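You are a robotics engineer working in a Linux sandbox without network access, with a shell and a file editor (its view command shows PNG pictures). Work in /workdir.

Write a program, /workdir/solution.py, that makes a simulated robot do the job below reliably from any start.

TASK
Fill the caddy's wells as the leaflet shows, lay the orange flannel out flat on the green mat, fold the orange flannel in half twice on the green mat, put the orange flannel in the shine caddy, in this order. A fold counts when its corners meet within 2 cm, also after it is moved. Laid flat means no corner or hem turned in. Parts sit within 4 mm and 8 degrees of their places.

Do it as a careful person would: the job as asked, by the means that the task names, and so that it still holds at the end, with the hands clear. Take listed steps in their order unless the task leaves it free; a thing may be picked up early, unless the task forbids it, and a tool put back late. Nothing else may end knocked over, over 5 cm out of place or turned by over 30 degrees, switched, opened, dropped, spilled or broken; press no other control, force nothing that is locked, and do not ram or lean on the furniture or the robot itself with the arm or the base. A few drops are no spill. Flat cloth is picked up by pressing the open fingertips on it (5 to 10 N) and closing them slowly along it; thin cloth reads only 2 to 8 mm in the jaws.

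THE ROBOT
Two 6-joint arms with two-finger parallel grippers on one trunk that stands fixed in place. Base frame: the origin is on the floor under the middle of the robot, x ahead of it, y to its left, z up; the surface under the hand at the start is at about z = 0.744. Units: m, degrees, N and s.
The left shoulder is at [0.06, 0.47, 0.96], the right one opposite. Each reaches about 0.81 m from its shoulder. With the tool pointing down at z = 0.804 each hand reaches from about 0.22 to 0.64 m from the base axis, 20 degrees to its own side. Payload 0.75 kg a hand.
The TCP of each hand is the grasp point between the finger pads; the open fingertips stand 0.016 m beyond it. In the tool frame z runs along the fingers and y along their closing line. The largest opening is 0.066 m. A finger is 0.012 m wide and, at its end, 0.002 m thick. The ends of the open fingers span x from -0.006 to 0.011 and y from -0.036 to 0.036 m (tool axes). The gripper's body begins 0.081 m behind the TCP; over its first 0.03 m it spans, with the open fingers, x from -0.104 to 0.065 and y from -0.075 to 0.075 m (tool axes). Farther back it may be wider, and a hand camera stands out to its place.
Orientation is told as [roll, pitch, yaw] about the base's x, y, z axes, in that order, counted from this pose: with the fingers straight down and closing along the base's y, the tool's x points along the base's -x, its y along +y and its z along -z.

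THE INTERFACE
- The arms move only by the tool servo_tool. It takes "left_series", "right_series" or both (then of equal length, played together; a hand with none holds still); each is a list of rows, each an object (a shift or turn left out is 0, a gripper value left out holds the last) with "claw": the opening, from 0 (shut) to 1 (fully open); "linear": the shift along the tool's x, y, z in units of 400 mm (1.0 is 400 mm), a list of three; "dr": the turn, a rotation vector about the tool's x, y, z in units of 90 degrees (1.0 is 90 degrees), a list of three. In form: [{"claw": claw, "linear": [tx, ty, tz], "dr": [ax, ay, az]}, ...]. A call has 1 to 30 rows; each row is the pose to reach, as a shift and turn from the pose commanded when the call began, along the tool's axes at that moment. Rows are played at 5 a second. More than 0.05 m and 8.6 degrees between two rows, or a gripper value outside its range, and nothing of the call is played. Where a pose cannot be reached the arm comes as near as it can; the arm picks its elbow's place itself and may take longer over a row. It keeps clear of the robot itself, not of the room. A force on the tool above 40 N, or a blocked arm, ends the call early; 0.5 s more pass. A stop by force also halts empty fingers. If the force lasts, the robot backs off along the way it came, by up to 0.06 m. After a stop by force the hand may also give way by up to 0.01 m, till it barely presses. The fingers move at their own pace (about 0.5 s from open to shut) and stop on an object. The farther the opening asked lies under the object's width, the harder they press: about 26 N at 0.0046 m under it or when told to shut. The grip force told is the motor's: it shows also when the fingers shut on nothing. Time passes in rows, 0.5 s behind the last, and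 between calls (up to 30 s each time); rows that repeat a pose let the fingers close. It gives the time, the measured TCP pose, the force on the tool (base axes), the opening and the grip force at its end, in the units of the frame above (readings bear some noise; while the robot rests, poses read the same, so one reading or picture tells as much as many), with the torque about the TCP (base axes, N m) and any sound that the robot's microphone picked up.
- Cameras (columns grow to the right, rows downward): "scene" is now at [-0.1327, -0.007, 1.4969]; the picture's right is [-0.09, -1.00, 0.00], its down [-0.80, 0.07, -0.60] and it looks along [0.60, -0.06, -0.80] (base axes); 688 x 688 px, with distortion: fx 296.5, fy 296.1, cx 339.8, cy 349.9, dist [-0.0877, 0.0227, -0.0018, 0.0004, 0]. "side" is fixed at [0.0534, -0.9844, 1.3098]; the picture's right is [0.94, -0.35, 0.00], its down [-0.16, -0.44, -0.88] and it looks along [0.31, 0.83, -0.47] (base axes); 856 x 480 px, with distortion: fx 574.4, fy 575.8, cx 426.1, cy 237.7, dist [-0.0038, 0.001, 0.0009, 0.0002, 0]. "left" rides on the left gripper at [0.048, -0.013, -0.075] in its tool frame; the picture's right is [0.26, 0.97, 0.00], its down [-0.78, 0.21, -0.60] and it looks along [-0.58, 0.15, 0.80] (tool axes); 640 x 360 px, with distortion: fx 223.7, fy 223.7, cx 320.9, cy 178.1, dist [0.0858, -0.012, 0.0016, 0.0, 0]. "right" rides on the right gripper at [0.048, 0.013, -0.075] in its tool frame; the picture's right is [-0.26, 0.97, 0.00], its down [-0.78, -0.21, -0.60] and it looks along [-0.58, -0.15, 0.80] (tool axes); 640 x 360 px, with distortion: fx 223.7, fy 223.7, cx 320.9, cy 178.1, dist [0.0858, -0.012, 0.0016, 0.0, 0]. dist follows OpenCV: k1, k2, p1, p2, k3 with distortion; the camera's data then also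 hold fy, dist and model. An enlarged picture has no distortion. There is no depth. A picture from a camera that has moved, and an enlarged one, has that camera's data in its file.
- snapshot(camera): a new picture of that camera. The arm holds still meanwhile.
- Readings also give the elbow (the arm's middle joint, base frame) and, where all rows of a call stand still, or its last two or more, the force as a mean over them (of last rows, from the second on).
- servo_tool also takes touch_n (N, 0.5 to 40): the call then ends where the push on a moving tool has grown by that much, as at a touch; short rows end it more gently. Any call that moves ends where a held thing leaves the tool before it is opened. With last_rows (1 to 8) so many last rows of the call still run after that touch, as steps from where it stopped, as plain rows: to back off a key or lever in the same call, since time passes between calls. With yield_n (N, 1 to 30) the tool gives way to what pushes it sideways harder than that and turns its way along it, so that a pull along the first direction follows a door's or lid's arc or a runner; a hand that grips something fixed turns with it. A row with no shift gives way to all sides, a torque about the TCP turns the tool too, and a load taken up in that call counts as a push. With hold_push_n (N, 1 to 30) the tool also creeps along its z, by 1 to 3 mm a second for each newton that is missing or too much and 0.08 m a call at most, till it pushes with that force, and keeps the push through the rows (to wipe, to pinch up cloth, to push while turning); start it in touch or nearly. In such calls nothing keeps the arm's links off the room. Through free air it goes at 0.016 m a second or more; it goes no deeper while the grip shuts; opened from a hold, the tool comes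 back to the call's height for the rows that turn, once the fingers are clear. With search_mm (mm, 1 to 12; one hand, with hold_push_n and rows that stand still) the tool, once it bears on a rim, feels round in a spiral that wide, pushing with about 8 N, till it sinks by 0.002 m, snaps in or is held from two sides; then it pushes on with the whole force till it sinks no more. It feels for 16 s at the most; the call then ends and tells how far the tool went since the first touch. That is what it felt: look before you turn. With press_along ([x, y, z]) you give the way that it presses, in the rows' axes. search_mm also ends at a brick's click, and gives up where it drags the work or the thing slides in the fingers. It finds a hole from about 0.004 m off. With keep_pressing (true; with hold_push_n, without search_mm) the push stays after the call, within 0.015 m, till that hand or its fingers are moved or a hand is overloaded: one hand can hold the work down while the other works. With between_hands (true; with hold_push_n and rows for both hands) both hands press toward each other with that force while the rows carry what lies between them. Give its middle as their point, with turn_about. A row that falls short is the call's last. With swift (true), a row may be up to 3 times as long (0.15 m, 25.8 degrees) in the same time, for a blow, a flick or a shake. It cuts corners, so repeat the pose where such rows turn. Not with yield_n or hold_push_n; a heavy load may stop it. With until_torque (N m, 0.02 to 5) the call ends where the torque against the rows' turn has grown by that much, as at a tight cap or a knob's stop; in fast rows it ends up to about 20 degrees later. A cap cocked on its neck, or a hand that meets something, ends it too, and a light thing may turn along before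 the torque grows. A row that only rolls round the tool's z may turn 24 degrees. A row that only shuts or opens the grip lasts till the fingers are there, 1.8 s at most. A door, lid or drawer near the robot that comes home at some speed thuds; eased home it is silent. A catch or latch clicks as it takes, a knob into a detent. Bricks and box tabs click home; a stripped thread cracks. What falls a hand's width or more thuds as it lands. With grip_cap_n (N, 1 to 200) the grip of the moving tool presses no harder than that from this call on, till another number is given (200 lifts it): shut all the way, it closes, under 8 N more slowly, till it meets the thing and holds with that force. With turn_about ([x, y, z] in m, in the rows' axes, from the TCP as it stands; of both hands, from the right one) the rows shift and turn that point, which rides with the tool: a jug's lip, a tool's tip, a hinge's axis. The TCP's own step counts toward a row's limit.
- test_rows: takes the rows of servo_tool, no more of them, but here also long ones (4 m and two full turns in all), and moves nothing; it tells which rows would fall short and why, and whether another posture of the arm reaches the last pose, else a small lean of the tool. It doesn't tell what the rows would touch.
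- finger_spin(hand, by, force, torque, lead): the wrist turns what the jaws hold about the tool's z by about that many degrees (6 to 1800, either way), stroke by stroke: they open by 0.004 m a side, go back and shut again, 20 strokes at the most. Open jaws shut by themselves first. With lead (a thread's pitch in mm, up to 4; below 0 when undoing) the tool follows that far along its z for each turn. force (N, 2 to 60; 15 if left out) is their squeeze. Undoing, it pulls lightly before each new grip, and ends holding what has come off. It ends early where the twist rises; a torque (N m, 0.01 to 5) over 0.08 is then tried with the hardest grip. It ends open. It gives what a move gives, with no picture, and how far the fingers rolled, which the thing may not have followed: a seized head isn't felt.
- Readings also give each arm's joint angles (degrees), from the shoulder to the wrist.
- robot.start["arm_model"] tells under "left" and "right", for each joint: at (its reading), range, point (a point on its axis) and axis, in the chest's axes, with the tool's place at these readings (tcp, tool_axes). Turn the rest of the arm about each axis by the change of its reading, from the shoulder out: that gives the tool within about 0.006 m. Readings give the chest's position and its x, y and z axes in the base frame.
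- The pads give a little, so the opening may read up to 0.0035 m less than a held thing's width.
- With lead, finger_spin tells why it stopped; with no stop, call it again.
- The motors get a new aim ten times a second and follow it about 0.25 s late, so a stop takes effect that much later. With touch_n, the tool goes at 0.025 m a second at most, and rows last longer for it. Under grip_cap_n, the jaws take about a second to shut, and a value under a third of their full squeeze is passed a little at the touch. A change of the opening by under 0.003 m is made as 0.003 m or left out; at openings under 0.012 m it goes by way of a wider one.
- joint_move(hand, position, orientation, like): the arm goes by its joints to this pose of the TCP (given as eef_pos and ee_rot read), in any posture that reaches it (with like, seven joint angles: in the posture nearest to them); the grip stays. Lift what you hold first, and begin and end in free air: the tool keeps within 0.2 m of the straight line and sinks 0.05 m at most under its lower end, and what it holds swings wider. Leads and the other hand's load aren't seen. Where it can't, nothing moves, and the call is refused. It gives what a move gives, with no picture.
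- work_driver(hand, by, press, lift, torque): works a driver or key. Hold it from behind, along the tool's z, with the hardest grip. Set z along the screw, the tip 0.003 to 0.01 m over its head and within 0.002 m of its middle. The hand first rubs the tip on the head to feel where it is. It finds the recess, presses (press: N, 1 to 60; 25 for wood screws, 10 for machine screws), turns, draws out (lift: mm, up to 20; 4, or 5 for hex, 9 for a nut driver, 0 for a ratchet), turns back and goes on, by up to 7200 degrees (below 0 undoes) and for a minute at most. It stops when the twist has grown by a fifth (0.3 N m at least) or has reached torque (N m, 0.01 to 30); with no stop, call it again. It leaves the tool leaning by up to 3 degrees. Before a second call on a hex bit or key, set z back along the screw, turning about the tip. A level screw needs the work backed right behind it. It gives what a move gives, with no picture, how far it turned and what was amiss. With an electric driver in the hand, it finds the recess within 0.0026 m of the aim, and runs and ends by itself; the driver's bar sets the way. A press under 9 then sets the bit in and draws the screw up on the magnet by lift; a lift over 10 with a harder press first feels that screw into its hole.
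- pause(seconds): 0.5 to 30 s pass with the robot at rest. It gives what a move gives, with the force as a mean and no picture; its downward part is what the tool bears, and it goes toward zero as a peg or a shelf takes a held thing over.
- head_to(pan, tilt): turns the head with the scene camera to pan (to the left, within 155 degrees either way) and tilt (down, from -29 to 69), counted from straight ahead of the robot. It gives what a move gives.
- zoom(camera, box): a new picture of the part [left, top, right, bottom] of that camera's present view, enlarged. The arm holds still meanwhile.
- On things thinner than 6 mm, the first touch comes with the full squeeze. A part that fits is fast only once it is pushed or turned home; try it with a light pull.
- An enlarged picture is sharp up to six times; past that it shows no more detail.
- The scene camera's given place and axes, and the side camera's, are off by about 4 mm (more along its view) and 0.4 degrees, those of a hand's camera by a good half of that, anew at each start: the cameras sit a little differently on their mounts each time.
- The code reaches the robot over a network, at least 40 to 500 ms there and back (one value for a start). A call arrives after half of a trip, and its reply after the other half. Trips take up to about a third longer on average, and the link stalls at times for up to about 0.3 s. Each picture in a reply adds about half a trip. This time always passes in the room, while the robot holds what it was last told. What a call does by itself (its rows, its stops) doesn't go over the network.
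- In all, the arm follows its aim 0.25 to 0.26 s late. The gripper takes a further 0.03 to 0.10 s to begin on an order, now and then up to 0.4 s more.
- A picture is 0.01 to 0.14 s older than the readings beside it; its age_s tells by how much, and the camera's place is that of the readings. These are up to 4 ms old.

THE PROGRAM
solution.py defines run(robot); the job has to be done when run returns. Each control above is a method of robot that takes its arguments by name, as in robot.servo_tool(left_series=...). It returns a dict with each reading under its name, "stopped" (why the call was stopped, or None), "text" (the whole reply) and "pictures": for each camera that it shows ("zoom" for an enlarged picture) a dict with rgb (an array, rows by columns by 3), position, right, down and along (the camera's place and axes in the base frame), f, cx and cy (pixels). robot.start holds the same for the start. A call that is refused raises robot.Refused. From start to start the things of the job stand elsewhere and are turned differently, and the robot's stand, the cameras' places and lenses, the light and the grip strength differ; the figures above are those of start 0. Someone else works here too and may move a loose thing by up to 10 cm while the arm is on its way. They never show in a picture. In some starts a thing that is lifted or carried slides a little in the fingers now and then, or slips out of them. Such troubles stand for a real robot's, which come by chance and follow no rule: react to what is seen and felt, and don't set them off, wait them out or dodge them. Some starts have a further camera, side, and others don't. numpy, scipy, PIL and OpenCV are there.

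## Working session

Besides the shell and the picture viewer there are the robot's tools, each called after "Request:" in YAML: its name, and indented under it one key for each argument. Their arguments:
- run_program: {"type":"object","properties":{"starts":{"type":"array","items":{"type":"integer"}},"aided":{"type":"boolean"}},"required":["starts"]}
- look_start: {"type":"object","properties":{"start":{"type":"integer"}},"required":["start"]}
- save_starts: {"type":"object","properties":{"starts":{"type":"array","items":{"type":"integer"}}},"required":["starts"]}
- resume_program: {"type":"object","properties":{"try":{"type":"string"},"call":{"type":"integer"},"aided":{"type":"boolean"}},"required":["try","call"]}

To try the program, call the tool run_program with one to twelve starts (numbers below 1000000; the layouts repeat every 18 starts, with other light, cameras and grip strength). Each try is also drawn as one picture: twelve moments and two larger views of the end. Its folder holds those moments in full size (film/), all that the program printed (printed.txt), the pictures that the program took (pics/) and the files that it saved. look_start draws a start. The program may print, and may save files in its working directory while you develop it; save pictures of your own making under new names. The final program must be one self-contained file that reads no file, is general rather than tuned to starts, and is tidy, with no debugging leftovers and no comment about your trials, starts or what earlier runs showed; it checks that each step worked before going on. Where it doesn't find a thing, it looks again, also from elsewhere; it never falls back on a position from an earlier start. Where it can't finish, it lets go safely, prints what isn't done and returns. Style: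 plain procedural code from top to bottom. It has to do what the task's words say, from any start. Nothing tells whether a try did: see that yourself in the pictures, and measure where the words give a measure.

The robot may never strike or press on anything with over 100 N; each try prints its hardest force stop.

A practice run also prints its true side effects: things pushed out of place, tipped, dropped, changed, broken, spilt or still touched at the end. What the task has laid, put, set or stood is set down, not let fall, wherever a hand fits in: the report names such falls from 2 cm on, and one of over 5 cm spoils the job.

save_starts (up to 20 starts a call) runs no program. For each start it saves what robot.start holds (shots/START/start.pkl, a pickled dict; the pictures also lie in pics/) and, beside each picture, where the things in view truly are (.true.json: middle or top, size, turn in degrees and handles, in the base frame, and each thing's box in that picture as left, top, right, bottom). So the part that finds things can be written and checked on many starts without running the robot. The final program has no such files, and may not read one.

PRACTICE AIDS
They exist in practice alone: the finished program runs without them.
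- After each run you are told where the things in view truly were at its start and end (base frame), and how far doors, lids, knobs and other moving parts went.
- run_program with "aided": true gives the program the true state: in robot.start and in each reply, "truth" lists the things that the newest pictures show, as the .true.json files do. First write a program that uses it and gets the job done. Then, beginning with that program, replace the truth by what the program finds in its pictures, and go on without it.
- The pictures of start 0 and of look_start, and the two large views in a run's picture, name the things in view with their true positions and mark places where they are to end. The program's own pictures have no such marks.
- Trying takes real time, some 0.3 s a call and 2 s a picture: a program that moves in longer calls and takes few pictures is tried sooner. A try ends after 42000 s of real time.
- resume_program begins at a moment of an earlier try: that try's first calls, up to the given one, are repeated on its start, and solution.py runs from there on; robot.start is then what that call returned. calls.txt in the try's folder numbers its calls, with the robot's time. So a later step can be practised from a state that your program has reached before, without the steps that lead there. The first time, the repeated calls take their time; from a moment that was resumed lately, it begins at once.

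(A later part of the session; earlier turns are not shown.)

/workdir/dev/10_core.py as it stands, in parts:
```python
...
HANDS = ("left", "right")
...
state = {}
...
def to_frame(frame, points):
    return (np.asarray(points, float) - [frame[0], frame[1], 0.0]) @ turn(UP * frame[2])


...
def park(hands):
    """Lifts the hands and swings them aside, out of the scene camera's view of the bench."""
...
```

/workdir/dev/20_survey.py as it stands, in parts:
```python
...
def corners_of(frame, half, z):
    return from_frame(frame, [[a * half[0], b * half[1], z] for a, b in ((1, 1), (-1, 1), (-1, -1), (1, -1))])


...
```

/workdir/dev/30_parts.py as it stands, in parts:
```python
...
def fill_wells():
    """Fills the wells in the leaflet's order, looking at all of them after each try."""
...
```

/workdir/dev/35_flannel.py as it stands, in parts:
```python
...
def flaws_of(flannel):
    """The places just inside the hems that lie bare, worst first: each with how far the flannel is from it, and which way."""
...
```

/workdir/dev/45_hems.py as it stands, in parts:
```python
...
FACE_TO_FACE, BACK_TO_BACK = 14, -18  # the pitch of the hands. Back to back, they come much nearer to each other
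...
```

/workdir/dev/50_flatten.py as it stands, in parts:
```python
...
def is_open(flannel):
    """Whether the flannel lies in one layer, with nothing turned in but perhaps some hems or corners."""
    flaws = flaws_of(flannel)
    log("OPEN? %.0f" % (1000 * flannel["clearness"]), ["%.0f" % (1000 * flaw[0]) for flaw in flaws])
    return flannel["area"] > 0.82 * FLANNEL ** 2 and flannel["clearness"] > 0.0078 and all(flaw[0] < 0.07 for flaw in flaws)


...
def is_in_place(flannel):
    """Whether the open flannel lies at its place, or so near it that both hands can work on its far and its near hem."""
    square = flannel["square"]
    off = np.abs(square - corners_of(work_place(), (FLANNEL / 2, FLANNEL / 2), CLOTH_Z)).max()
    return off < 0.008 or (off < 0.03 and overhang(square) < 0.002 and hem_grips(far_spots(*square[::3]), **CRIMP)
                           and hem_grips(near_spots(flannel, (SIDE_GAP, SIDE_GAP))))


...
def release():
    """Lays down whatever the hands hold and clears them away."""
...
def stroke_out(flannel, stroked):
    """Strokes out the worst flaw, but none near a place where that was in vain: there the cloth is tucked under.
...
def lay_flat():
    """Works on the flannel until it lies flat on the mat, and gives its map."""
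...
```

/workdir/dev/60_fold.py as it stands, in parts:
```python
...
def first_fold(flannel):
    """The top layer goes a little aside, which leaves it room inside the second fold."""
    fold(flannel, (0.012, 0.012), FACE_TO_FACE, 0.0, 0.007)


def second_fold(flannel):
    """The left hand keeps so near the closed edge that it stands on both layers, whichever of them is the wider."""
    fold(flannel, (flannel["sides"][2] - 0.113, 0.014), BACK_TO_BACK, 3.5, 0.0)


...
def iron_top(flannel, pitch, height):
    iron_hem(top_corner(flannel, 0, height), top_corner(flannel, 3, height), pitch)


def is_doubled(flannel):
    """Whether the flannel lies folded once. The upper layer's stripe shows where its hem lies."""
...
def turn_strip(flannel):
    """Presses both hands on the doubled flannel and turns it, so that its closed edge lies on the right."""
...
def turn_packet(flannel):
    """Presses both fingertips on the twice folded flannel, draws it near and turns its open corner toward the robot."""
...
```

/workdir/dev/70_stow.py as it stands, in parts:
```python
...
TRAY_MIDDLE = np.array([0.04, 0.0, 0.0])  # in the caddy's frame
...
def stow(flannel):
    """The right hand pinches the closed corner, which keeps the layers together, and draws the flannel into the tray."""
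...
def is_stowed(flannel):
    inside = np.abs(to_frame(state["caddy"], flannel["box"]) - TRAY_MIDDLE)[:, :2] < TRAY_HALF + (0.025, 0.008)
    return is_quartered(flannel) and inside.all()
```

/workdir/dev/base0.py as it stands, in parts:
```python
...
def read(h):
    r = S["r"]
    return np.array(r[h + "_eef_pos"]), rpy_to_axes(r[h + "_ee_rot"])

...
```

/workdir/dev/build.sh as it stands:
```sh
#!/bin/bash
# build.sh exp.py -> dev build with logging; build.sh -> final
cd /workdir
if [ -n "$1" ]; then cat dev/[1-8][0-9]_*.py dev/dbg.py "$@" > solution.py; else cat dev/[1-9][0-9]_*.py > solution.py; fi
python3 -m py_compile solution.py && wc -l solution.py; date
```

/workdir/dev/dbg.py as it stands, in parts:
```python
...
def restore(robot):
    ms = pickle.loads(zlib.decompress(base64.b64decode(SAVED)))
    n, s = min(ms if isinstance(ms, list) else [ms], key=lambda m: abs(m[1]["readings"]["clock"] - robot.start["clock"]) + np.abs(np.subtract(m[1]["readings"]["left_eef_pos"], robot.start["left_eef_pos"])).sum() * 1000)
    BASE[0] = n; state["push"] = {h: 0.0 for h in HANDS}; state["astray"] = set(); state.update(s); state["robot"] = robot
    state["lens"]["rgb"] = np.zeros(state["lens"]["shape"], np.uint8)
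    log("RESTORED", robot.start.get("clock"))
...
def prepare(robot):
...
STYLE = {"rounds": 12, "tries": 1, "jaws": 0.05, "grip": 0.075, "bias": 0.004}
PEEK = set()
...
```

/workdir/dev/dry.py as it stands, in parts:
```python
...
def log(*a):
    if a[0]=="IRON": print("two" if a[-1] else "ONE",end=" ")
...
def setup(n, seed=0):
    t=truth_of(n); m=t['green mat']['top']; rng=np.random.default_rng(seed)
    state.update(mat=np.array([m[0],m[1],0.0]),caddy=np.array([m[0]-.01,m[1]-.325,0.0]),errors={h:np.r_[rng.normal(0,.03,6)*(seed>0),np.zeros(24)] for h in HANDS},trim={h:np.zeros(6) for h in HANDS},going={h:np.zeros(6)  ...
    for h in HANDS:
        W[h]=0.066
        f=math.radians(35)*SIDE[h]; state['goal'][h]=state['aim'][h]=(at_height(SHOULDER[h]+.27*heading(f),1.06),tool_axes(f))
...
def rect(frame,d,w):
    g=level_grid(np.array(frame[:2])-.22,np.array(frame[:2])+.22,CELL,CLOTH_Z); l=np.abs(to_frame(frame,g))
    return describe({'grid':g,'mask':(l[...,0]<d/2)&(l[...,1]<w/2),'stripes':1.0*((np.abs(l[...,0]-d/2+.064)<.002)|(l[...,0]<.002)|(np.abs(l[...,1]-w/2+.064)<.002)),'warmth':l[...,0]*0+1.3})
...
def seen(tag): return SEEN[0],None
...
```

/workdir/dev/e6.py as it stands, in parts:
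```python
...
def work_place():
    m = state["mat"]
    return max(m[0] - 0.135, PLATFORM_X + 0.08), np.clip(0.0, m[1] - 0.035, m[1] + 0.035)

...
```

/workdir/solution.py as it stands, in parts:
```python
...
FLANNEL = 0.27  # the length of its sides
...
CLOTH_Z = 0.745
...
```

```bash
cd /workdir && sed -n '/^def held_foot/,/^def leaning_top/p;/^def look_at_wells/,/^def open_width/p;/^def set_off/,/^def stand_up/p;/^def insert/,/^def straighten/p;/^def fill_well(/,$p' dev/30_parts.py; sed -n 57,80p runs/108_start16/log.txt | cut -c1-170; cat runs/108_start16/printed.txt
```

```text
def held_foot(view, part, foot):
    """The foot of an upright part in the fingers, in tool axes, with any slide or shift that the hand's camera shows."""
    position, axes = view["tool"]
    place = position + axes @ (foot + [0.0, -0.0011, 0.0])
    slides = place - np.outer(np.arange(-0.003, 0.025, 0.001), UP)
    scores = match_part(view, part, slides, UP, 0.003)
    if scores.max() > max(0.3, scores[:7].max() + 0.1):
        place = slides[scores.argmax()]
    near = around(place, 0.003, 0.00025)
    fits = match_part(view, part, near, UP, 0.0005) - 0.03 * (np.linalg.norm(near - place, axis=1) / 0.001) ** 2
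    log("HELD", "%.3f %.2f %.2f" % (0.001 * scores.argmax() - 0.003, scores.max(), fits.max()), np.round(1000 * (near[fits.argmax()] - place) @ axes, 1), opening(view["hand"]))
    return (near[fits.argmax()] - position) @ axes


def well_place(number):
    return from_frame(state["caddy"], np.r_[WELLS[number], TRAY_Z])


def well_seen(view, number, foot):
    """Where a well is, from the arc of its rim that a hand's camera sees past the part held over it, or None."""
    place, free = well_place(number), free_of_fingers(view)
    body = [ring(radius + 0.0005, 16)[0] + z * UP for z, radius in zip(*PARTS[number]["profile"])]
    covered = project(view, view["tool"][0] + view["tool"][1] @ foot + np.concatenate(body))
    cv2.fillConvexPoly(free, cv2.convexHull(np.int32(covered)), 0)
    circle, normals = ring(WELL_RADII[number], 90)
    for reach in (12, 6, 3):
        good, pixels, across = find_edges(view, at_height(place, DECK_Z) + circle, normals, reach, well_to_wood, free)
        fit = least_squares(lambda x: np.r_[edge_misses(view, at_height(x, DECK_Z) + circle[good], pixels, across),
                                            (x - well_place(number)[:2]) / 0.003],
                            place[:2], loss="soft_l1", x_scale=0.002)
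        place = at_height(fit.x, TRAY_Z)
    log("WELL", 1000 * (place - well_place(number)), np.sum(np.abs(fit.fun[:-2]) < 1.0))
    return place if np.sum(np.abs(fit.fun[:-2]) < 1.0) >= 12 else None


def leaning_top(views, number):
def look_at_wells():
    """Finds the caddy and notes which wells hold their parts. The hands must be out of the way. Gives the picture."""
    view = find_caddy([k for k in range(4) if k not in state["filled"]])
    matches = [spot_part(view, part, around(well_place(k), 0.006, 0.002)) for k, part in enumerate(PARTS)]
    state["filled"] = [k for k, (score, place, _) in enumerate(matches)
                       if score > 0.42 and np.linalg.norm(place - well_place(k)) < 0.006]
    log("WELLS", state["filled"], [("%.2f" % m[0], np.round(1000 * (m[1] - well_place(k))[:2])) for k, m in enumerate(matches)])
    return view


# ---------------------------------------------------------------- filling the wells

CLEAR_Z = BENCH_Z + 0.1  # over the tallest part
PITCHES = np.radians([0, -8, 8, -16, 16, 24, 32])


def open_width(part):
def set_off(hand, foot, end, axes, things):
    """Carries a held part toward an end, low while the way is clear, and lifts it. Gives that end at this height."""
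    first = state["goal"][hand]
    start = first[0] + first[1] @ foot
    length = np.linalg.norm((end - start)[:2])
    x, y, radius, top = np.transpose(things)
    along, across, _ = to_frame(np.r_[start[:2], bearing(end - start)], np.c_[x, y, top]).T
    near = (along > 0) & (along < length + 0.06) & (np.abs(across) < radius + 0.06)
    height = top.max(initial=MAT_Z, where=near) + 0.025
    share = max((along - radius - 0.085).min(initial=length, where=near), 0.0) / (length + 0.001)
    low = at_height(start + share * (end - start), max(start[2], MAT_Z + 0.018))
    carry(hand, foot, [at_height(start, low[2])], first[1])
    carry(hand, foot, [low, at_height(low, height)], blend(hand, first, (end, axes), share, False)[1])
    return at_height(end, height)


def stand_on_mat(hand, part, foot, spot, axes, things):
    """Carries a held part to a spot, lowers it till it bears and lets go. False if it was lost on the way."""
    held = carry(hand, foot, [set_off(hand, foot, spot, axes, things), spot + 0.022 * UP], axes)
    if held:
        play({hand: [state["aim"][hand]] * 9}, **push_down([hand], 3.0))
        show(hand, "stood")
        held = holds(hand)
    withdraw(hand, part)
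    return held


def stand_up(part, place, axis, spot, things):
def insert(number, foot, axes, things):
    """Carries the part in the right hand over the tray to its well and sinks it in. False if it didn't go in."""
    def foot_now():
        position, frame = hand_pose("right")
        return position + frame @ foot

    part, behind = PARTS[number], 0.075 * heading(state["caddy"][2])
    entry = set_off("right", foot, from_frame(state["caddy"], [WELLS[0, 0], CADDY_HALF[1], 0.0]) + behind, axes, things)
    lookout_point = at_height(well_place(number) - 0.008 * level(axes[:, 0]), DECK_Z + 0.045)
    if not carry("right", foot, [entry, lookout_point + behind, lookout_point], axes):
        return False
    view = hand_view("right")
    foot = held_foot(view, part, foot)
    well = well_seen(view, number, foot)
    if well is None or not carry("right", foot, [at_height(well, DECK_Z + 0.005)], axes, 0.012):
        return False
    settle(["right"], (0.0007, 0.0007, 0.0025), 12)
    show("right", "over well")
    carry("right", foot, [at_height(well, DECK_Z - 0.0045)], axes, 0.002)
    show("right", "tried %.4f" % (DECK_Z - foot_now()[2]))
    deepest = min(part["grip"] - 0.004, DECK_Z - TRAY_Z - 0.001)  # the fingertips must stay out of the well
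    if foot_now()[2] < DECK_Z - 0.004 and state["readings"]["right_wrist_force"][2] < 9.0:
        carry("right", foot, [at_height(well, DECK_Z - deepest)], axes, 0.003)
    elif holds("right") and deepest > 0.01:
        play({"right": [state["aim"]["right"]] * 3}, search_mm=4, **push_down(["right"], 6.0))
        take_stock("right")
    show("right", "seated %.4f" % (DECK_Z - foot_now()[2]))
    return foot_now()[2] < DECK_Z - 0.65 * deepest and np.linalg.norm((foot_now() - well)[:2]) < 0.007


def straighten(number, view):
def fill_well(number):
    """One try at a well: the left hand stands the part on the mat, where the right hand takes it."""
    part = PARTS[number]
    place, axis, things = find_part(number)
    spot = free_spot(things)
    if not axis[2]:
        stand_up(part, place, axis, spot, things)
        return
    well_axes, pitch = best_grip("right", part, well_place(number), things, PITCHES)
    spot_axes = None if well_axes is None else best_grip("right", part, spot, things, [pitch])[0]
    if spot_axes is None:
        raise Trouble(f"the well of the {part['name']} is out of reach")
    log("WELL GRIP", pitch, math.degrees(attitude(well_axes)[0]))
    axes = best_grip("right", part, place, things, [pitch])[0]
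    if axes is None:
        if not hand_over(part, place, spot, things):
            return
        place, axes = spot, spot_axes
    park(["left"])
    foot = pick("right", part, place, UP, axes)
    if foot is None:
        return
    if not insert(number, foot, well_axes, things) and holds("right"):
        carry("right", foot, [at_height(held_point("right"), CLEAR_Z + 0.02)], well_axes)
        reset_aim("right")
        stand_on_mat("right", part, foot, spot, spot_axes, things)
    else:
        withdraw("right", part)


def fill_wells():
    """Fills the wells in the leaflet's order, looking at all of them after each try."""
    state["filled"], state["doubted"], state["out of reach"] = [], {}, []
    for _ in range(24):
        park(HANDS)
        view = look_at_wells()
        empty = [number for number in range(4) if number not in state["filled"]]
        mark("wells%d" % _)
        if not empty:
            return
        if not straighten(empty[0], view):
            fill_well(empty[0])
    raise Trouble("the wells could not all be filled")
185 t269 WELL GRIP 0.13962634015954636 61.279790941650894
188 t277 CLOSE right cream jar 0.80 [ 0.3658 -0.0082  0.744 ] [0. 0. 1.] [0.363, -0.01, 0.768]
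190 t278 CLOSE right cream jar 0.83 [ 0.3658 -0.0079  0.744 ] [0. 0. 1.] [0.363, -0.01, 0.768]
197 t286 gripped right [ 0.3662 -0.0075  0.7781] miss [ 0.  -0.2 -0.2] [-0.2  0.3 -0.3] F [-5.4, -9.5, 2.4] w 0.0426 32.5
204 t296 HELD 0.008 0.82 0.80 [ 0.1 -0.3 -0. ] 0.0422
204 t296 WELL [-0.1879  0.3127  0.    ] 49
212 t304 over well right [ 0.3831 -0.3423  0.8051] miss [ 0.1 -0.1 -1. ] [-0.1 -0.   0.4] F [-5.8, -1.7, 0.5] w 0.0422 32.3
213 t306 tried 0.0059 right [ 0.3819 -0.3432  0.7952] miss [-1.2 -1.  -1.4] [-0.1  0.   0.1] F [-0.3, 1.2, 3.1] w 0.0422 32.1
214 t307 seated 0.0124 right [ 0.3822 -0.3434  0.7886] miss [-0.9 -1.2 -0.4] [-0.2 -0.  -0.2] F [1.3, 2.0, 1.9] w 0.0422 32.5
220 t315 WELLS [0, 1, 2] [('0.86', array([-2.,  1.])), ('0.77', array([-1.,  0.])), ('0.89', array([-2., -0.])), ('0.11', array([-5.,  4.]))]
220 t315 MARK wells4
222 t315 SEEN edge dye bottle 0 0.79 [0.3462 0.3302 0.74  ] [0. 0. 1.] [0.341, 0.328, 0.777] 0
222 t315 WELL GRIP 0.0 81.90674463407845
225 t321 CLOSE left edge dye bottle 0.62 [0.3457 0.3289 0.74  ] [0. 0. 1.] [0.341, 0.328, 0.777]
227 t322 CLOSE left edge dye bottle 0.60 [0.3458 0.3291 0.74  ] [0. 0. 1.] [0.341, 0.328, 0.777]
234 t330 gripped left [0.3481 0.3288 0.7757] miss [-0.4  1.1 -0.3] [ 0.1 -0.2  0.4] F [2.1, -1.0, 5.9] w 0.0304 32.1
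240 t341 stood left [ 0.3617 -0.018   0.7811] miss [  2.8  -1.1 -20.7] [-0.7 -0.6  0.1] F [0.7, -0.6, 7.8] w 0.0304 32.7
247 t356 CLOSE right edge dye bottle 0.82 [ 0.3613 -0.0145  0.744 ] [0. 0. 1.] [0.359, -0.016, 0.781]
249 t357 CLOSE right edge dye bottle 0.83 [ 0.3613 -0.0145  0.744 ] [0. 0. 1.] [0.359, -0.016, 0.781]
254 t363 gripped right [ 0.3662 -0.0071  0.7872] miss [3.3 4.9 7.2] [ 1.  -0.4 -0.4] F [8.1, 11.2, 0.5] w 0.0304 32.1
261 t374 HELD -0.003 0.40 0.45 [-2.5 -0.1  0. ] 0.0304
261 t374 WELL [-0.4886  0.3459  0.    ] 59
273 t385 over well right [ 0.3832 -0.3942  0.8064] miss [ 0.1 -0.  -0.6] [-0.2  0.   0. ] F [6.7, 1.6, -4.2] w 0.0304 32.0
274 t387 tried 0.0065 right [ 0.3811 -0.3942  0.7955] miss [-2.  -0.1 -2. ] [-0.2  0.3  0.4] F [0.9, -0.5, 2.4] w 0.0304 32.7
<run_path>.Trouble: the flannel would not lie flat
```

```bash
cd /workdir && awk '/MARK look round1/{p=1} /look round4/{exit} p' runs/108_start16/log.txt | grep -vE "push|FLAT|MARK" | cut -c1-150 | sed 's/miss \[[^]]*\]//' | head -40
```

```text
301 t431 TURN left 18 18 246 [0.3789 0.1492 0.3403 0.0075] span 0.206
312 t453    shut left [0.391  0.1243 0.7498]  lean 30 Fz 13.5 w 0.0043 3.3
312 t453    shut right [0.3673 0.02   0.7489]  lean 30 Fz 11.8 w 0.002 33.2
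314 t456 STOPPED servo_tool stopped in row 2 (left hand): the held thing left the tool; the commanded pose is now the measured one
314 t456    up left [0.385  0.1223 0.7685]  lean 30 Fz 0.4 w 0.0 26.1
314 t456    up right [0.3647 0.0201 0.7662]  lean 30 Fz 1.1 w 0.002 33.0
322 t468    shut left [0.3903 0.1248 0.7497]  lean 30 Fz 17.3 w 0.0026 5.9
323 t470 STOPPED servo_tool stopped in row 4 (left hand): the held thing left the tool; the commanded pose is now the measured one
324 t471 STOPPED servo_tool stopped in row 1 (left hand): the held thing left the tool; the commanded pose is now the measured one
324 t471    up left [0.3852 0.1186 0.7567]  lean 30 Fz 0.6 w 0.0007 0.1
332 t485 CLOTH look round2 A 0.594 S [157. 249. 220. 204.] G [2. 6. 2. 2.] N 36 [  3.   5.  20.  -3.  -7.  29. 218.] 0.57 [[0.49, 0.196, 0.749], [0.57
332 t485 TURN left 18 18 215 [0.4615 0.1772 0.3091 0.1151] span 0.170
343 t506    shut left [0.4666 0.1539 0.7487]  lean 22 Fz 9.0 w 0.002 33.2
343 t506    shut right [0.311  0.0892 0.7452]  lean 22 Fz 2.3 w 0.0 0.1
345 t509    up left [0.4594 0.1491 0.7683]  lean 22 Fz -4.7 w 0.002 33.2
345 t509    up right [0.3224 0.0879 0.7684]  lean 22 Fz -5.8 w 0.0 0.0
352 t519    shut right [0.3099 0.089  0.7449]  lean 22 Fz 3.3 w 0.0 25.8
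354 t521    up right [0.3227 0.0847 0.7629]  lean 22 Fz -4.2 w 0.0 26.3
360 t534 CLOTH look round3 A 0.687 S [157. 251. 244. 243.] G [ 3. 16.  2.  1.] N 28 [ 11.   2.  20.  -1.  -3. -28. 241.] 0.65 [[0.486, 0.19, 0.745], [
360 t534 HANG OUT right [ 0.379 -0.073  0.745]
370 t558    shut right [ 0.38   -0.0741  0.7468]  lean 0 Fz 7.2 w 0.0056 5.5
372 t560    up right [ 0.3823 -0.0718  0.7714]  lean 0 Fz -5.4 w 0.0023 33.2
```

```bash
cd /workdir && cat > dev/e55.py <<'E'

def after(tag):
    release()
    return seen("look " + tag)[0]

def folds(f):
    PEEK.update(["laid"])
    for _ in range(3):
        first_fold(f)
        f = after("first_fold")
        if f["area"] < 0.8 * FLANNEL ** 2: break
    iron_top(f, FACE_TO_FACE, 0.003)
    f = after("ironed fold")
    is_doubled(f)
    turn_strip(f)
    f = after("drawn fold")
    for _ in range(3):
        second_fold(f)
        f = after("second_fold")
        if f["area"] < 0.42 * FLANNEL ** 2: break
    iron_top(f, BACK_TO_BACK, 0.007)
    f = after("crimped fold")
    turn_packet(f)
    f = after("turned fold")
    for _ in range(2):
        stow(f)
        f = after("stow")
        if np.abs(to_frame(state["caddy"], f["middle"]) - TRAY_MIDDLE)[1] < 0.1: break
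    log("STOWED", is_stowed(f))

@guarded
def run(robot):
    if "SAVED" in globals():
        restore(robot)
    else:
        prepare(robot)
        fill_wells()
        park(HANDS)
    STYLE["rounds"] = 7
    folds(lay_flat())
E
python3 - <<'E'
exec(open('dev/dry.py').read().split("if __name__")[0])
import time
setup(1,1); t=time.time(); f=rect(work_place(),.27,.27); print(time.time()-t, f['square'], f['clearness'], flaws_of(f), is_open(f), bool(is_in_place(f)))
f=rect(work_place()-[.02,0,0],.23,.27); f['square']=corners_of(work_place(),(.135,.135),CLOTH_Z); print([(round(a,3),b,c) for a,b,c in flaws_of(f)][:2]); s=[]; print(stroke_out(f,s),stroke_out(f,s),len(s))
E
dev/build.sh dev/_cache.py dev/e55.py
```

```text
0.04807424545288086 [[ 0.5935  0.0335  0.745 ]
 [ 0.3235  0.0335  0.745 ]
 [ 0.3235 -0.2365  0.745 ]
 [ 0.5935 -0.2365  0.745 ]] 0.006241909914897364 [] False True
[(np.float64(0.035), array([0.5863, 0.0323, 0.745 ]), array([0.9916, 0.1291, 0.    ])), (np.float64(0.035), array([ 0.5863, -0.2263,  0.745 ]), array([ 0.9917, -0.1283,  0.    ]))]
True False 1
2584 solution.py
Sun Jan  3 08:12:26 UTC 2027
```

Request:
run_program:
  starts: [1,3,5,7,9,12,14,20,22,24,31,35]
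  aided: true

```text
start 1: the program ran to its end; ended at 802 s after 524 calls; force stops 0; side effects: none; picture: runs/109_start1/film.png
truly, at the start (base frame, m): wax tin middle [0.344, 0.299, 0.753], turned -88.0 degrees; dauber middle [0.312, 0.089, 0.779], turned -42.0 degrees; cream jar middle [0.4, 0.086, 0.764], turned -93.0 degrees; edge dye bottle middle [0.374, 0.156, 0.777], turned -101.0 degrees; orange flannel middle [0.636, 0.19, 0.753], its own corners [[0.668, 0.173, 0.741], [0.637, 0.086, 0.741], [0.622, 0.079, 0.749], [0.544, 0.26, 0.741]], 37% lying open; green mat top [0.495, -0.135, 0.744], turned -90.0 degrees; caddy top [0.525, -0.46, 0.746], turned -90.0 degrees; shine caddy middle [0.485, -0.46, 0.756], turned -90.0 degrees; leaflet middle [0.767, -0.334, 0.873], turned -96.0 degrees
truly, at the end (base frame, m): wax tin middle [0.383, -0.376, 0.759], turned -157.0 degrees; dauber middle [0.383, -0.439, 0.785], turned -165.0 degrees; cream jar middle [0.381, -0.497, 0.77], turned 125.0 degrees; edge dye bottle middle [0.383, -0.555, 0.783], turned 126.0 degrees; orange flannel middle [0.524, -0.468, 0.751], its own corners [[0.507, -0.372, 0.764], [0.499, -0.384, 0.75], [0.492, -0.381, 0.75], [0.524, -0.415, 0.763]], 27% lying open; green mat top [0.495, -0.135, 0.744], turned -90.0 degrees; caddy top [0.525, -0.46, 0.746], turned -90.0 degrees; dark heel lift middle [0.394, 0.623, 0.761], turned 0.0 degrees; rubber top piece middle [0.394, 0.535, 0.762], turned 0.0 degrees; steel shank middle [0.43, 0.473, 0.76], turned 0.0 degrees; dark heel lift middle [0.494, 0.623, 0.761], turned 0.0 degrees; leather sole middle [0.495, 0.723, 0.768], turned 0.0 degrees; cork filler middle [0.497, 0.536, 0.76], turned 0.0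 degrees; parts board middle [0.495, 0.615, 0.756], turned -90.0 degrees; shine caddy middle [0.485, -0.46, 0.756], turned -90.0 degrees; heel dowel middle [0.523, 0.475, 0.769], turned 0.0 degrees

start 3: the program ran to its end; ended at 715 s after 479 calls; force stops 0; side effects: none; picture: runs/109_start3/film.png
truly, at the start (base frame, m): wax tin middle [0.38, 0.354, 0.753], turned -11.0 degrees; dauber middle [0.336, 0.139, 0.779], turned -23.0 degrees; cream jar middle [0.301, 0.279, 0.764], turned 109.0 degrees; edge dye bottle middle [0.296, 0.374, 0.777], turned -120.0 degrees; orange flannel middle [0.579, 0.285, 0.755], its own corners [[0.613, 0.268, 0.741], [0.58, 0.194, 0.741], [0.61, 0.187, 0.741], [0.486, 0.32, 0.741]], 35% lying open; green mat top [0.445, -0.085, 0.744], turned -90.0 degrees; caddy top [0.475, -0.41, 0.746], turned -90.0 degrees; steel shank middle [0.38, 0.523, 0.76], turned 0.0 degrees; heel dowel middle [0.473, 0.525, 0.769], turned 0.0 degrees; heel dowel middle [0.518, 0.525, 0.769], turned 0.0 degrees; rubber top piece middle [0.344, 0.585, 0.762], turned 0.0 degrees; cork filler middle [0.447, 0.586, 0.76], turned 0.0 degrees; toe plate middle [0.541, 0.585, 0.761], turned 0.0 degrees
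truly, at the end (base frame, m): wax tin middle [0.331, -0.327, 0.759], turned -87.0 degrees; dauber middle [0.33, -0.391, 0.785], turned -32.0 degrees; cream jar middle [0.33, -0.448, 0.77], turned -46.0 degrees; edge dye bottle middle [0.331, -0.505, 0.783], turned 71.0 degrees; orange flannel middle [0.471, -0.418, 0.751], its own corners [[0.457, -0.323, 0.749], [0.446, -0.322, 0.753], [0.438, -0.327, 0.752], [0.485, -0.449, 0.768]], 27% lying open; green mat top [0.445, -0.085, 0.744], turned -90.0 degrees; caddy top [0.474, -0.41, 0.746], turned -90.0 degrees; rubber top piece middle [0.344, 0.585, 0.762], turned 0.0 degrees; dark heel lift middle [0.344, 0.673, 0.761], turned 0.0 degrees; steel shank middle [0.38, 0.523, 0.76], turned 0.0 degrees; cork filler middle [0.447, 0.586, 0.76], turned 0.0 degrees; dark heel lift middle [0.444, 0.673, 0.761], turned 0.0 degrees; parts board middle [0.445, 0.665, 0.756], turned -90.0 degrees; heel dowel middle [0.473, 0.525, 0.769], turned 0.0 degrees; leather sole middle [0.445, 0.773, 0.768], turned 0.0 degrees; heel dowel middle [0.518, 0.525, 0.769], turned 0.0 degrees

start 5: the program ran to its end; ended at 710 s after 473 calls; force stops 4, the hardest at 40 N; side effects: none; picture: runs/109_start5/film.png
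truly, at the start (base frame, m): wax tin middle [0.352, 0.513, 0.753], turned 90.0 degrees; dauber middle [0.337, 0.302, 0.779], turned -141.0 degrees; cream jar middle [0.345, 0.402, 0.764], turned -33.0 degrees; edge dye bottle middle [0.435, 0.313, 0.777], turned 137.0 degrees; orange flannel middle [0.593, 0.403, 0.756], its own corners [[0.616, 0.38, 0.741], [0.583, 0.298, 0.741], [0.624, 0.305, 0.742], [0.514, 0.458, 0.741]], 32% lying open; green mat top [0.445, 0.065, 0.744], turned -90.0 degrees; caddy top [0.475, -0.26, 0.746], turned -90.0 degrees; shine caddy middle [0.435, -0.26, 0.756], turned -90.0 degrees; steel shank middle [0.38, 0.673, 0.76], turned 0.0 degrees; heel dowel middle [0.473, 0.675, 0.769], turned 0.0 degrees; heel dowel middle [0.518, 0.675, 0.769], turned 0.0 degrees
truly, at the end (base frame, m): wax tin middle [0.33, -0.178, 0.759], turned 7.0 degrees; dauber middle [0.331, -0.242, 0.785], turned -162.0 degrees; cream jar middle [0.33, -0.299, 0.77], turned -80.0 degrees; edge dye bottle middle [0.33, -0.356, 0.783], turned 119.0 degrees; orange flannel middle [0.442, 0.033, 0.746], its own corners [[0.582, 0.165, 0.749], [0.313, 0.17, 0.759], [0.301, -0.103, 0.745], [0.577, -0.101, 0.753]], 99% lying open; green mat top [0.445, 0.065, 0.744], turned -90.0 degrees; caddy top [0.474, -0.26, 0.746], turned -90.0 degrees; steel shank middle [0.38, 0.673, 0.76], turned 0.0 degrees; rubber top piece middle [0.344, 0.735, 0.762], turned 0.0 degrees; heel dowel middle [0.473, 0.675, 0.769], turned 0.0 degrees; cork filler middle [0.447, 0.736, 0.76], turned 0.0 degrees; dark heel lift middle [0.344, 0.823, 0.761], turned 0.0 degrees; toe half middle [0.478, -0.698, 0.761], turned 0.0 degrees; heel dowel middle [0.518, 0.675, 0.769], turned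 0.0 degrees; toe half middle [0.477, -0.782, 0.761], turned 0.0 degrees; dark heel lift middle [0.444, 0.823, 0.761], turned 0.0 degrees
<run_path>.Trouble: the flannel would not lie flat

start 7: the program ran to its end; ended at 832 s after 545 calls; force stops 0; side effects: none; picture: runs/109_start7/film.png
truly, at the start (base frame, m): wax tin middle [0.327, 0.327, 0.753], turned 171.0 degrees; dauber middle [0.307, 0.157, 0.779], turned -72.0 degrees; cream jar middle [0.402, 0.125, 0.764], turned -127.0 degrees; edge dye bottle middle [0.305, 0.067, 0.777], turned -38.0 degrees; orange flannel middle [0.548, 0.2, 0.755], its own corners [[0.584, 0.195, 0.741], [0.605, 0.104, 0.741], [0.622, 0.14, 0.743], [0.471, 0.199, 0.741]], 32% lying open; green mat top [0.445, -0.135, 0.744], turned -90.0 degrees; caddy top [0.475, -0.46, 0.746], turned -90.0 degrees; shine caddy middle [0.435, -0.46, 0.756], turned -90.0 degrees; leaflet middle [0.724, -0.276, 0.873], turned -93.0 degrees
truly, at the end (base frame, m): wax tin middle [0.33, -0.377, 0.759], turned 101.0 degrees; dauber middle [0.331, -0.44, 0.785], turned -76.0 degrees; cream jar middle [0.332, -0.497, 0.77], turned 92.0 degrees; edge dye bottle middle [0.331, -0.556, 0.783], turned -168.0 degrees; orange flannel middle [0.485, -0.467, 0.751], its own corners [[0.479, -0.378, 0.754], [0.484, -0.373, 0.752], [0.48, -0.372, 0.751], [0.476, -0.382, 0.76]], 26% lying open; green mat top [0.445, -0.135, 0.744], turned -90.0 degrees; caddy top [0.475, -0.46, 0.746], turned -90.0 degrees; dark heel lift middle [0.344, 0.623, 0.761], turned 0.0 degrees; rubber top piece middle [0.344, 0.535, 0.762], turned 0.0 degrees; dark heel lift middle [0.444, 0.623, 0.761], turned 0.0 degrees; steel shank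 middle [0.38, 0.473, 0.76], turned 0.0 degrees; cork filler middle [0.447, 0.536, 0.76], turned 0.0 degrees; leather sole middle [0.445, 0.723, 0.768], turned 0.0 degrees; parts board middle [0.445, 0.615, 0.756], turned -90.0 degrees; heel dowel middle [0.473, 0.475, 0.769], turned 0.0 degrees; shine caddy middle [0.435, -0.46, 0.756], turned -90.0 degrees

start 9: the program ran to its end; ended at 929 s after 559 calls; force stops 0; side effects: none; picture: runs/109_start9/film.png
truly, at the start (base frame, m): wax tin middle [0.348, 0.399, 0.753], turned 103.0 degrees; dauber middle [0.3, 0.301, 0.779], turned 110.0 degrees; cream jar middle [0.374, 0.479, 0.764], turned -29.0 degrees; edge dye bottle middle [0.424, 0.316, 0.777], turned 65.0 degrees; orange flannel middle [0.589, 0.411, 0.756], its own corners [[0.614, 0.402, 0.741], [0.597, 0.319, 0.741], [0.643, 0.329, 0.742], [0.491, 0.436, 0.741]], 34% lying open; green mat top [0.445, 0.065, 0.744], turned -90.0 degrees; caddy top [0.475, -0.26, 0.746], turned -90.0 degrees; shine caddy middle [0.435, -0.26, 0.756], turned -90.0 degrees; steel shank middle [0.38, 0.673, 0.76], turned 0.0 degrees; heel dowel middle [0.473, 0.675, 0.769], turned 0.0 degrees; heel dowel middle [0.518, 0.675, 0.769], turned 0.0 degrees; rubber top piece middle [0.344, 0.735, 0.762], turned 0.0 degrees
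truly, at the end (base frame, m): wax tin middle [0.333, -0.176, 0.759], turned 3.0 degrees; dauber middle [0.331, -0.239, 0.785], turned 94.0 degrees; cream jar middle [0.331, -0.298, 0.77], turned -91.0 degrees; edge dye bottle middle [0.331, -0.355, 0.783], turned 50.0 degrees; orange flannel middle [0.475, -0.256, 0.75], its own corners [[0.459, -0.173, 0.756], [0.462, -0.163, 0.747], [0.47, -0.163, 0.75], [0.47, -0.163, 0.758]], 27% lying open; green mat top [0.445, 0.065, 0.744], turned -90.0 degrees; caddy top [0.475, -0.26, 0.746], turned -90.0 degrees; steel shank middle [0.38, 0.673, 0.76], turned 0.0 degrees; rubber top piece middle [0.344, 0.735, 0.762], turned 0.0 degrees; heel dowel middle [0.473, 0.675, 0.769], turned 0.0 degrees; cork filler middle [0.447, 0.736, 0.76], turned 0.0 degrees; dark heel lift middle [0.344, 0.823, 0.761], turned 0.0 degrees; toe half middle [0.478, -0.698, 0.761], turned 0.0 degrees; heel dowel middle [0.518, 0.675, 0.769], turned 0.0 degrees; toe half middle [0.477, -0.782, 0.761], turned 0.0 degrees; dark heel lift middle [0.444, 0.823, 0.761], turned 0.0 degrees

start 12: the program ran to its end; ended at 989 s after 559 calls; force stops 0; side effects: none; picture: runs/109_start12/film.png
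truly, at the start (base frame, m): wax tin middle [0.24, 0.217, 0.753], turned 143.0 degrees; dauber middle [0.265, 0.424, 0.779], turned 169.0 degrees; cream jar middle [0.317, 0.267, 0.764], turned -90.0 degrees; edge dye bottle middle [0.333, 0.174, 0.777], turned -100.0 degrees; orange flannel middle [0.496, 0.279, 0.756], its own corners [[0.525, 0.268, 0.741], [0.498, 0.177, 0.741], [0.547, 0.194, 0.744], [0.43, 0.31, 0.741]], 29% lying open; green mat top [0.395, -0.085, 0.744], turned -90.0 degrees; caddy top [0.425, -0.41, 0.746], turned -90.0 degrees; steel shank middle [0.33, 0.523, 0.76], turned 0.0 degrees; heel dowel middle [0.423, 0.525, 0.769], turned 0.0 degrees; heel dowel middle [0.468, 0.525, 0.769], turned 0.0 degrees; cork filler middle [0.397, 0.586, 0.76], turned 0.0 degrees; rubber top piece middle [0.294, 0.585, 0.762], turned 0.0 degrees
truly, at the end (base frame, m): wax tin middle [0.28, -0.329, 0.759], turned 18.0 degrees; dauber middle [0.28, -0.393, 0.785], turned 130.0 degrees; cream jar middle [0.279, -0.449, 0.77], turned 112.0 degrees; edge dye bottle middle [0.279, -0.506, 0.783], turned 117.0 degrees; orange flannel middle [0.426, -0.418, 0.751], its own corners [[0.418, -0.328, 0.747], [0.41, -0.335, 0.766], [0.422, -0.324, 0.75], [0.434, -0.331, 0.749]], 26% lying open; green mat top [0.395, -0.085, 0.744], turned -90.0 degrees; caddy top [0.423, -0.411, 0.746], turned -90.0 degrees; rubber top piece middle [0.294, 0.585, 0.762], turned 0.0 degrees; dark heel lift middle [0.294, 0.673, 0.761], turned 0.0 degrees; dark heel lift middle [0.394, 0.673, 0.761], turned 0.0 degrees; cork filler middle [0.397, 0.586, 0.76], turned 0.0 degrees; steel shank middle [0.33, 0.523, 0.76], turned 0.0 degrees; parts board middle [0.395, 0.665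, 0.756], turned -90.0 degrees; heel dowel middle [0.423, 0.525, 0.769], turned 0.0 degrees; leather sole middle [0.395, 0.773, 0.768], turned 0.0 degrees; heel dowel middle [0.468, 0.525, 0.769], turned 0.0 degrees

start 14: the program ran to its end; ended at 1095 s after 648 calls; force stops 0; side effects: none; picture: runs/109_start14/film.png
truly, at the start (base frame, m): wax tin middle [0.238, 0.553, 0.753], turned 164.0 degrees; dauber middle [0.225, 0.315, 0.779], turned -136.0 degrees; cream jar middle [0.325, 0.525, 0.764], turned -42.0 degrees; edge dye bottle middle [0.285, 0.388, 0.777], turned -92.0 degrees; orange flannel middle [0.476, 0.44, 0.755], its own corners [[0.515, 0.427, 0.741], [0.477, 0.344, 0.741], [0.482, 0.336, 0.743], [0.403, 0.479, 0.742]], 37% lying open; green mat top [0.345, 0.065, 0.744], turned -90.0 degrees; caddy top [0.375, -0.26, 0.746], turned -90.0 degrees; shine caddy middle [0.335, -0.26, 0.756], turned -90.0 degrees; leaflet middle [0.627, -0.01, 0.873], turned -94.0 degrees; heel dowel middle [0.372, 0.675, 0.769], turned 0.0 degrees; heel dowel middle [0.417, 0.675, 0.769], turned 0.0 degrees; steel shank middle [0.28, 0.673, 0.76], turned 0.0 degrees; cork filler middle [0.347, 0.736, 0.76], turned 0.0 degrees
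truly, at the end (base frame, m): wax tin middle [0.231, -0.18, 0.759], turned -12.0 degrees; dauber middle [0.232, -0.244, 0.785], turned 50.0 degrees; cream jar middle [0.232, -0.301, 0.77], turned 130.0 degrees; edge dye bottle middle [0.232, -0.359, 0.783], turned -62.0 degrees; orange flannel middle [0.381, -0.268, 0.751], its own corners [[0.377, -0.179, 0.767], [0.386, -0.173, 0.753], [0.375, -0.169, 0.748], [0.394, -0.292, 0.772]], 26% lying open; green mat top [0.345, 0.065, 0.744], turned -90.0 degrees; caddy top [0.376, -0.263, 0.746], turned -90.0 degrees; steel shank middle [0.28, 0.673, 0.76], turned 0.0 degrees; heel dowel middle [0.372, 0.675, 0.769], turned 0.0 degrees; rubber top piece middle [0.244, 0.735, 0.762], turned 0.0 degrees; toe half middle [0.378, -0.698, 0.761], turned 0.0 degrees; heel dowel middle [0.417, 0.675, 0.769], turned 0.0 degrees; cork filler middle [0.347, 0.736, 0.76], turned 0.0 degrees; toe half middle [0.378, -0.782, 0.761], turned 0.0 degrees; toe plate middle [0.441, 0.735, 0.761], turned 0.0 degrees; dark heel lift middle [0.244, 0.823, 0.761], turned 0.0 degrees

start 20: the program ran to its end; ended at 814 s after 445 calls; force stops 0; side effects: none; picture: runs/109_start20/film.png
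truly, at the start (base frame, m): wax tin middle [0.357, 0.349, 0.753], turned 146.0 degrees; dauber middle [0.269, 0.063, 0.779], turned -17.0 degrees; cream jar middle [0.381, 0.215, 0.764], turned -94.0 degrees; edge dye bottle middle [0.36, 0.147, 0.777], turned 86.0 degrees; orange flannel middle [0.531, 0.164, 0.755], its own corners [[0.561, 0.152, 0.741], [0.532, 0.056, 0.741], [0.546, 0.065, 0.743], [0.446, 0.223, 0.741]], 37% lying open; green mat top [0.445, -0.135, 0.744], turned -90.0 degrees; caddy top [0.475, -0.46, 0.746], turned -90.0 degrees; shine caddy middle [0.435, -0.46, 0.756], turned -90.0 degrees; leaflet middle [0.737, -0.318, 0.873], turned -89.0 degrees; steel shank middle [0.38, 0.473, 0.76], turned 0.0 degrees; heel dowel middle [0.473, 0.475, 0.769], turned 0.0 degrees
truly, at the end (base frame, m): wax tin middle [0.328, -0.377, 0.759], turned 53.0 degrees; dauber middle [0.329, -0.442, 0.785], turned -137.0 degrees; cream jar middle [0.328, -0.498, 0.77], turned 26.0 degrees; edge dye bottle middle [0.328, -0.556, 0.783], turned -56.0 degrees; orange flannel middle [0.478, -0.467, 0.75], its own corners [[0.476, -0.378, 0.759], [0.456, -0.366, 0.759], [0.454, -0.365, 0.748], [0.475, -0.524, 0.758]], 28% lying open; green mat top [0.445, -0.135, 0.744], turned -90.0 degrees; caddy top [0.473, -0.461, 0.746], turned -90.0 degrees; dark heel lift middle [0.344, 0.623, 0.761], turned 0.0 degrees; rubber top piece middle [0.344, 0.535, 0.762], turned 0.0 degrees; dark heel lift middle [0.444, 0.623, 0.761], turned 0.0 degrees; steel shank middle [0.38, 0.473, 0.76], turned 0.0 degrees; cork filler middle [0.447, 0.536, 0.76], turned 0.0 degrees; leather sole middle [0.445, 0.723, 0.768], turned 0.0 degrees; parts board middle [0.445, 0.615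, 0.756], turned -90.0 degrees; shine caddy middle [0.433, -0.461, 0.756], turned -90.0 degrees; heel dowel middle [0.473, 0.475, 0.769], turned 0.0 degrees

start 22: the program ran to its end; ended at 864 s after 546 calls; force stops 0; side effects: none; picture: runs/109_start22/film.png
truly, at the start (base frame, m): wax tin middle [0.343, 0.172, 0.753], turned 34.0 degrees; dauber middle [0.35, 0.304, 0.779], turned 171.0 degrees; cream jar middle [0.47, 0.357, 0.764], turned -118.0 degrees; edge dye bottle middle [0.453, 0.156, 0.777], turned -59.0 degrees; orange flannel middle [0.635, 0.193, 0.757], its own corners [[0.657, 0.172, 0.741], [0.649, 0.104, 0.758], [0.65, 0.091, 0.761], [0.579, 0.271, 0.741]], 29% lying open; green mat top [0.495, -0.135, 0.744], turned -90.0 degrees; caddy top [0.525, -0.46, 0.746], turned -90.0 degrees; steel shank middle [0.43, 0.473, 0.76], turned 0.0 degrees; heel dowel middle [0.522, 0.475, 0.769], turned 0.0 degrees; heel dowel middle [0.567, 0.475, 0.769], turned 0.0 degrees; rubber top piece middle [0.394, 0.535, 0.762], turned 0.0 degrees; cork filler middle [0.497, 0.536, 0.76], turned 0.0 degrees
truly, at the end (base frame, m): wax tin middle [0.382, -0.378, 0.759], turned -19.0 degrees; dauber middle [0.381, -0.44, 0.785], turned 29.0 degrees; cream jar middle [0.383, -0.497, 0.77], turned 70.0 degrees; edge dye bottle middle [0.382, -0.554, 0.783], turned 159.0 degrees; orange flannel middle [0.535, -0.463, 0.751], its own corners [[0.541, -0.37, 0.754], [0.532, -0.517, 0.769], [0.525, -0.36, 0.747], [0.532, -0.365, 0.749]], 27% lying open; green mat top [0.495, -0.135, 0.744], turned -90.0 degrees; caddy top [0.525, -0.46, 0.746], turned -90.0 degrees; dark heel lift middle [0.394, 0.623, 0.761], turned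 0.0 degrees; rubber top piece middle [0.394, 0.535, 0.762], turned 0.0 degrees; steel shank middle [0.43, 0.473, 0.76], turned 0.0 degrees; dark heel lift middle [0.494, 0.623, 0.761], turned 0.0 degrees; cork filler middle [0.497, 0.536, 0.76], turned 0.0 degrees; leather sole middle [0.495, 0.723, 0.768], turned 0.0 degrees; parts board middle [0.495, 0.615, 0.756], turned -90.0 degrees; shine caddy middle [0.485, -0.46, 0.756], turned -90.0 degrees; heel dowel middle [0.522, 0.475, 0.769], turned 0.0 degrees

start 24: the program ran to its end; ended at 788 s after 437 calls; force stops 0; side effects: none; picture: runs/109_start24/film.png
truly, at the start (base frame, m): wax tin middle [0.394, 0.424, 0.753], turned 115.0 degrees; dauber middle [0.274, 0.415, 0.779], turned 19.0 degrees; cream jar middle [0.302, 0.221, 0.764], turned 175.0 degrees; edge dye bottle middle [0.315, 0.492, 0.777], turned -34.0 degrees; orange flannel middle [0.558, 0.342, 0.756], its own corners [[0.584, 0.334, 0.741], [0.557, 0.244, 0.741], [0.604, 0.265, 0.744], [0.483, 0.371, 0.741]], 31% lying open; green mat top [0.445, -0.035, 0.744], turned -90.0 degrees; caddy top [0.475, -0.36, 0.746], turned -90.0 degrees; heel dowel middle [0.473, 0.575, 0.769], turned 0.0 degrees; steel shank middle [0.38, 0.573, 0.76], turned 0.0 degrees; heel dowel middle [0.518, 0.575, 0.769], turned 0.0 degrees; cork filler middle [0.447, 0.636, 0.76], turned 0.0 degrees; rubber top piece middle [0.344, 0.635, 0.762], turned 0.0 degrees; toe plate middle [0.541, 0.635, 0.761], turned 0.0 degrees; dark heel lift middle [0.444, 0.723, 0.761], turned 0.0 degrees; dark heel lift middle [0.344, 0.723, 0.761], turned 0.0 degrees; parts board middle [0.445, 0.715, 0.756], turned -90.0 degrees
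truly, at the end (base frame, m): wax tin middle [0.331, -0.278, 0.759], turned 33.0 degrees; dauber middle [0.331, -0.342, 0.785], turned -51.0 degrees; cream jar middle [0.33, -0.399, 0.77], turned 34.0 degrees; edge dye bottle middle [0.33, -0.456, 0.783], turned 134.0 degrees; orange flannel middle [0.473, -0.352, 0.75], its own corners [[0.47, -0.268, 0.765], [0.477, -0.266, 0.756], [0.463, -0.257, 0.751], [0.459, -0.257, 0.751]], 28% lying open; green mat top [0.445, -0.035, 0.744], turned -90.0 degrees; caddy top [0.474, -0.361, 0.746], turned -90.0 degrees; rubber top piece middle [0.344, 0.635, 0.762], turned 0.0 degrees; steel shank middle [0.38, 0.573, 0.76], turned 0.0 degrees; dark heel lift middle [0.344, 0.723, 0.761], turned 0.0 degrees; cork filler middle [0.447, 0.636, 0.76], turned 0.0 degrees; heel dowel middle [0.473, 0.575, 0.769], turned 0.0 degrees; dark heel lift middle [0.444, 0.723, 0.761], turned 0.0 degrees; parts board middle [0.445, 0.715, 0.756], turned -90.0 degrees; heel dowel middle [0.518, 0.575, 0.769], turned 0.0 degrees; leather sole middle [0.445, 0.823, 0.768], turned 0.0 degrees

start 31: the program ran to its end; ended at 905 s after 552 calls; force stops 0; side effects: none; picture: runs/109_start31/film.png
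truly, at the start (base frame, m): wax tin middle [0.392, 0.175, 0.753], turned -165.0 degrees; dauber middle [0.297, 0.221, 0.779], turned -165.0 degrees; cream jar middle [0.405, 0.387, 0.764], turned 174.0 degrees; edge dye bottle middle [0.305, 0.151, 0.777], turned 132.0 degrees; orange flannel middle [0.583, 0.25, 0.759], its own corners [[0.606, 0.224, 0.741], [0.567, 0.163, 0.763], [0.607, 0.157, 0.741], [0.512, 0.289, 0.741]], 28% lying open; green mat top [0.445, -0.085, 0.744], turned -90.0 degrees; caddy top [0.475, -0.41, 0.746], turned -90.0 degrees; heel dowel middle [0.472, 0.525, 0.769], turned 0.0 degrees; heel dowel middle [0.517, 0.525, 0.769], turned 0.0 degrees; steel shank middle [0.38, 0.523, 0.76], turned 0.0 degrees; cork filler middle [0.447, 0.586, 0.76], turned 0.0 degrees; rubber top piece middle [0.344, 0.585, 0.762], turned 0.0 degrees; toe plate middle [0.541, 0.585, 0.761], turned 0.0 degrees; shine caddy middle [0.435, -0.41, 0.756], turned -90.0 degrees
truly, at the end (base frame, m): wax tin middle [0.327, -0.322, 0.759], turned 140.0 degrees; dauber middle [0.326, -0.385, 0.785], turned -165.0 degrees; cream jar middle [0.324, -0.441, 0.77], turned -4.0 degrees; edge dye bottle middle [0.324, -0.498, 0.783], turned -10.0 degrees; orange flannel middle [0.475, -0.404, 0.75], its own corners [[0.48, -0.318, 0.76], [0.463, -0.311, 0.759], [0.46, -0.306, 0.747], [0.472, -0.329, 0.758]], 27% lying open; green mat top [0.445, -0.085, 0.744], turned -90.0 degrees; caddy top [0.469, -0.407, 0.746], turned -91.0 degrees; rubber top piece middle [0.344, 0.585, 0.762], turned 0.0 degrees; dark heel lift middle [0.344, 0.673, 0.761], turned 0.0 degrees; steel shank middle [0.38, 0.523, 0.76], turned 0.0 degrees; cork filler middle [0.447, 0.586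, 0.76], turned 0.0 degrees; dark heel lift middle [0.444, 0.673, 0.761], turned 0.0 degrees; parts board middle [0.445, 0.665, 0.756], turned -90.0 degrees; heel dowel middle [0.472, 0.525, 0.769], turned 0.0 degrees; leather sole middle [0.445, 0.773, 0.768], turned 0.0 degrees; heel dowel middle [0.517, 0.525, 0.769], turned 0.0 degrees

start 35: the program ran to its end; ended at 811 s after 532 calls; force stops 0; side effects: none; picture: runs/109_start35/film.png
truly, at the start (base frame, m): wax tin middle [0.442, 0.344, 0.753], turned -144.0 degrees; dauber middle [0.472, 0.154, 0.779], turned -143.0 degrees; cream jar middle [0.358, 0.198, 0.764], turned -116.0 degrees; edge dye bottle middle [0.357, 0.264, 0.777], turned 8.0 degrees; orange flannel middle [0.558, 0.2, 0.756], its own corners [[0.594, 0.169, 0.741], [0.555, 0.093, 0.741], [0.59, 0.123, 0.757], [0.467, 0.304, 0.741]], 32% lying open; green mat top [0.495, -0.135, 0.744], turned -90.0 degrees; caddy top [0.525, -0.46, 0.746], turned -90.0 degrees; steel shank middle [0.43, 0.473, 0.76], turned 0.0 degrees; heel dowel middle [0.523, 0.475, 0.769], turned 0.0 degrees; heel dowel middle [0.568, 0.475, 0.769], turned 0.0 degrees; rubber top piece middle [0.394, 0.535, 0.762], turned 0.0 degrees; cork filler middle [0.497, 0.536, 0.76], turned 0.0 degrees
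truly, at the end (base frame, m): wax tin middle [0.379, -0.377, 0.759], turned 137.0 degrees; dauber middle [0.378, -0.44, 0.785], turned 77.0 degrees; cream jar middle [0.378, -0.497, 0.77], turned 116.0 degrees; edge dye bottle middle [0.378, -0.555, 0.783], turned -138.0 degrees; orange flannel middle [0.521, -0.47, 0.751], its own corners [[0.487, -0.385, 0.763], [0.5, -0.399, 0.748], [0.484, -0.388, 0.747], [0.506, -0.398, 0.775]], 25% lying open; green mat top [0.495, -0.135, 0.744], turned -90.0 degrees; caddy top [0.522, -0.46, 0.746], turned -90.0 degrees; dark heel lift middle [0.394, 0.623, 0.761], turned 0.0 degrees; rubber top piece middle [0.394, 0.535, 0.762], turned 0.0 degrees; steel shank middle [0.43, 0.473, 0.76], turned 0.0 degrees; dark heel lift middle [0.494, 0.623, 0.761], turned 0.0 degrees; leather sole middle [0.495, 0.723, 0.768], turned 0.0 degrees; cork filler middle [0.497, 0.536, 0.76], turned 0.0 degrees; parts board middle [0.495, 0.615, 0.756], turned -90.0 degrees; shine caddy middle [0.482, -0.46, 0.756], turned -90.0 degrees; heel dowel middle [0.523, 0.475, 0.769], turned 0.0 degrees
```

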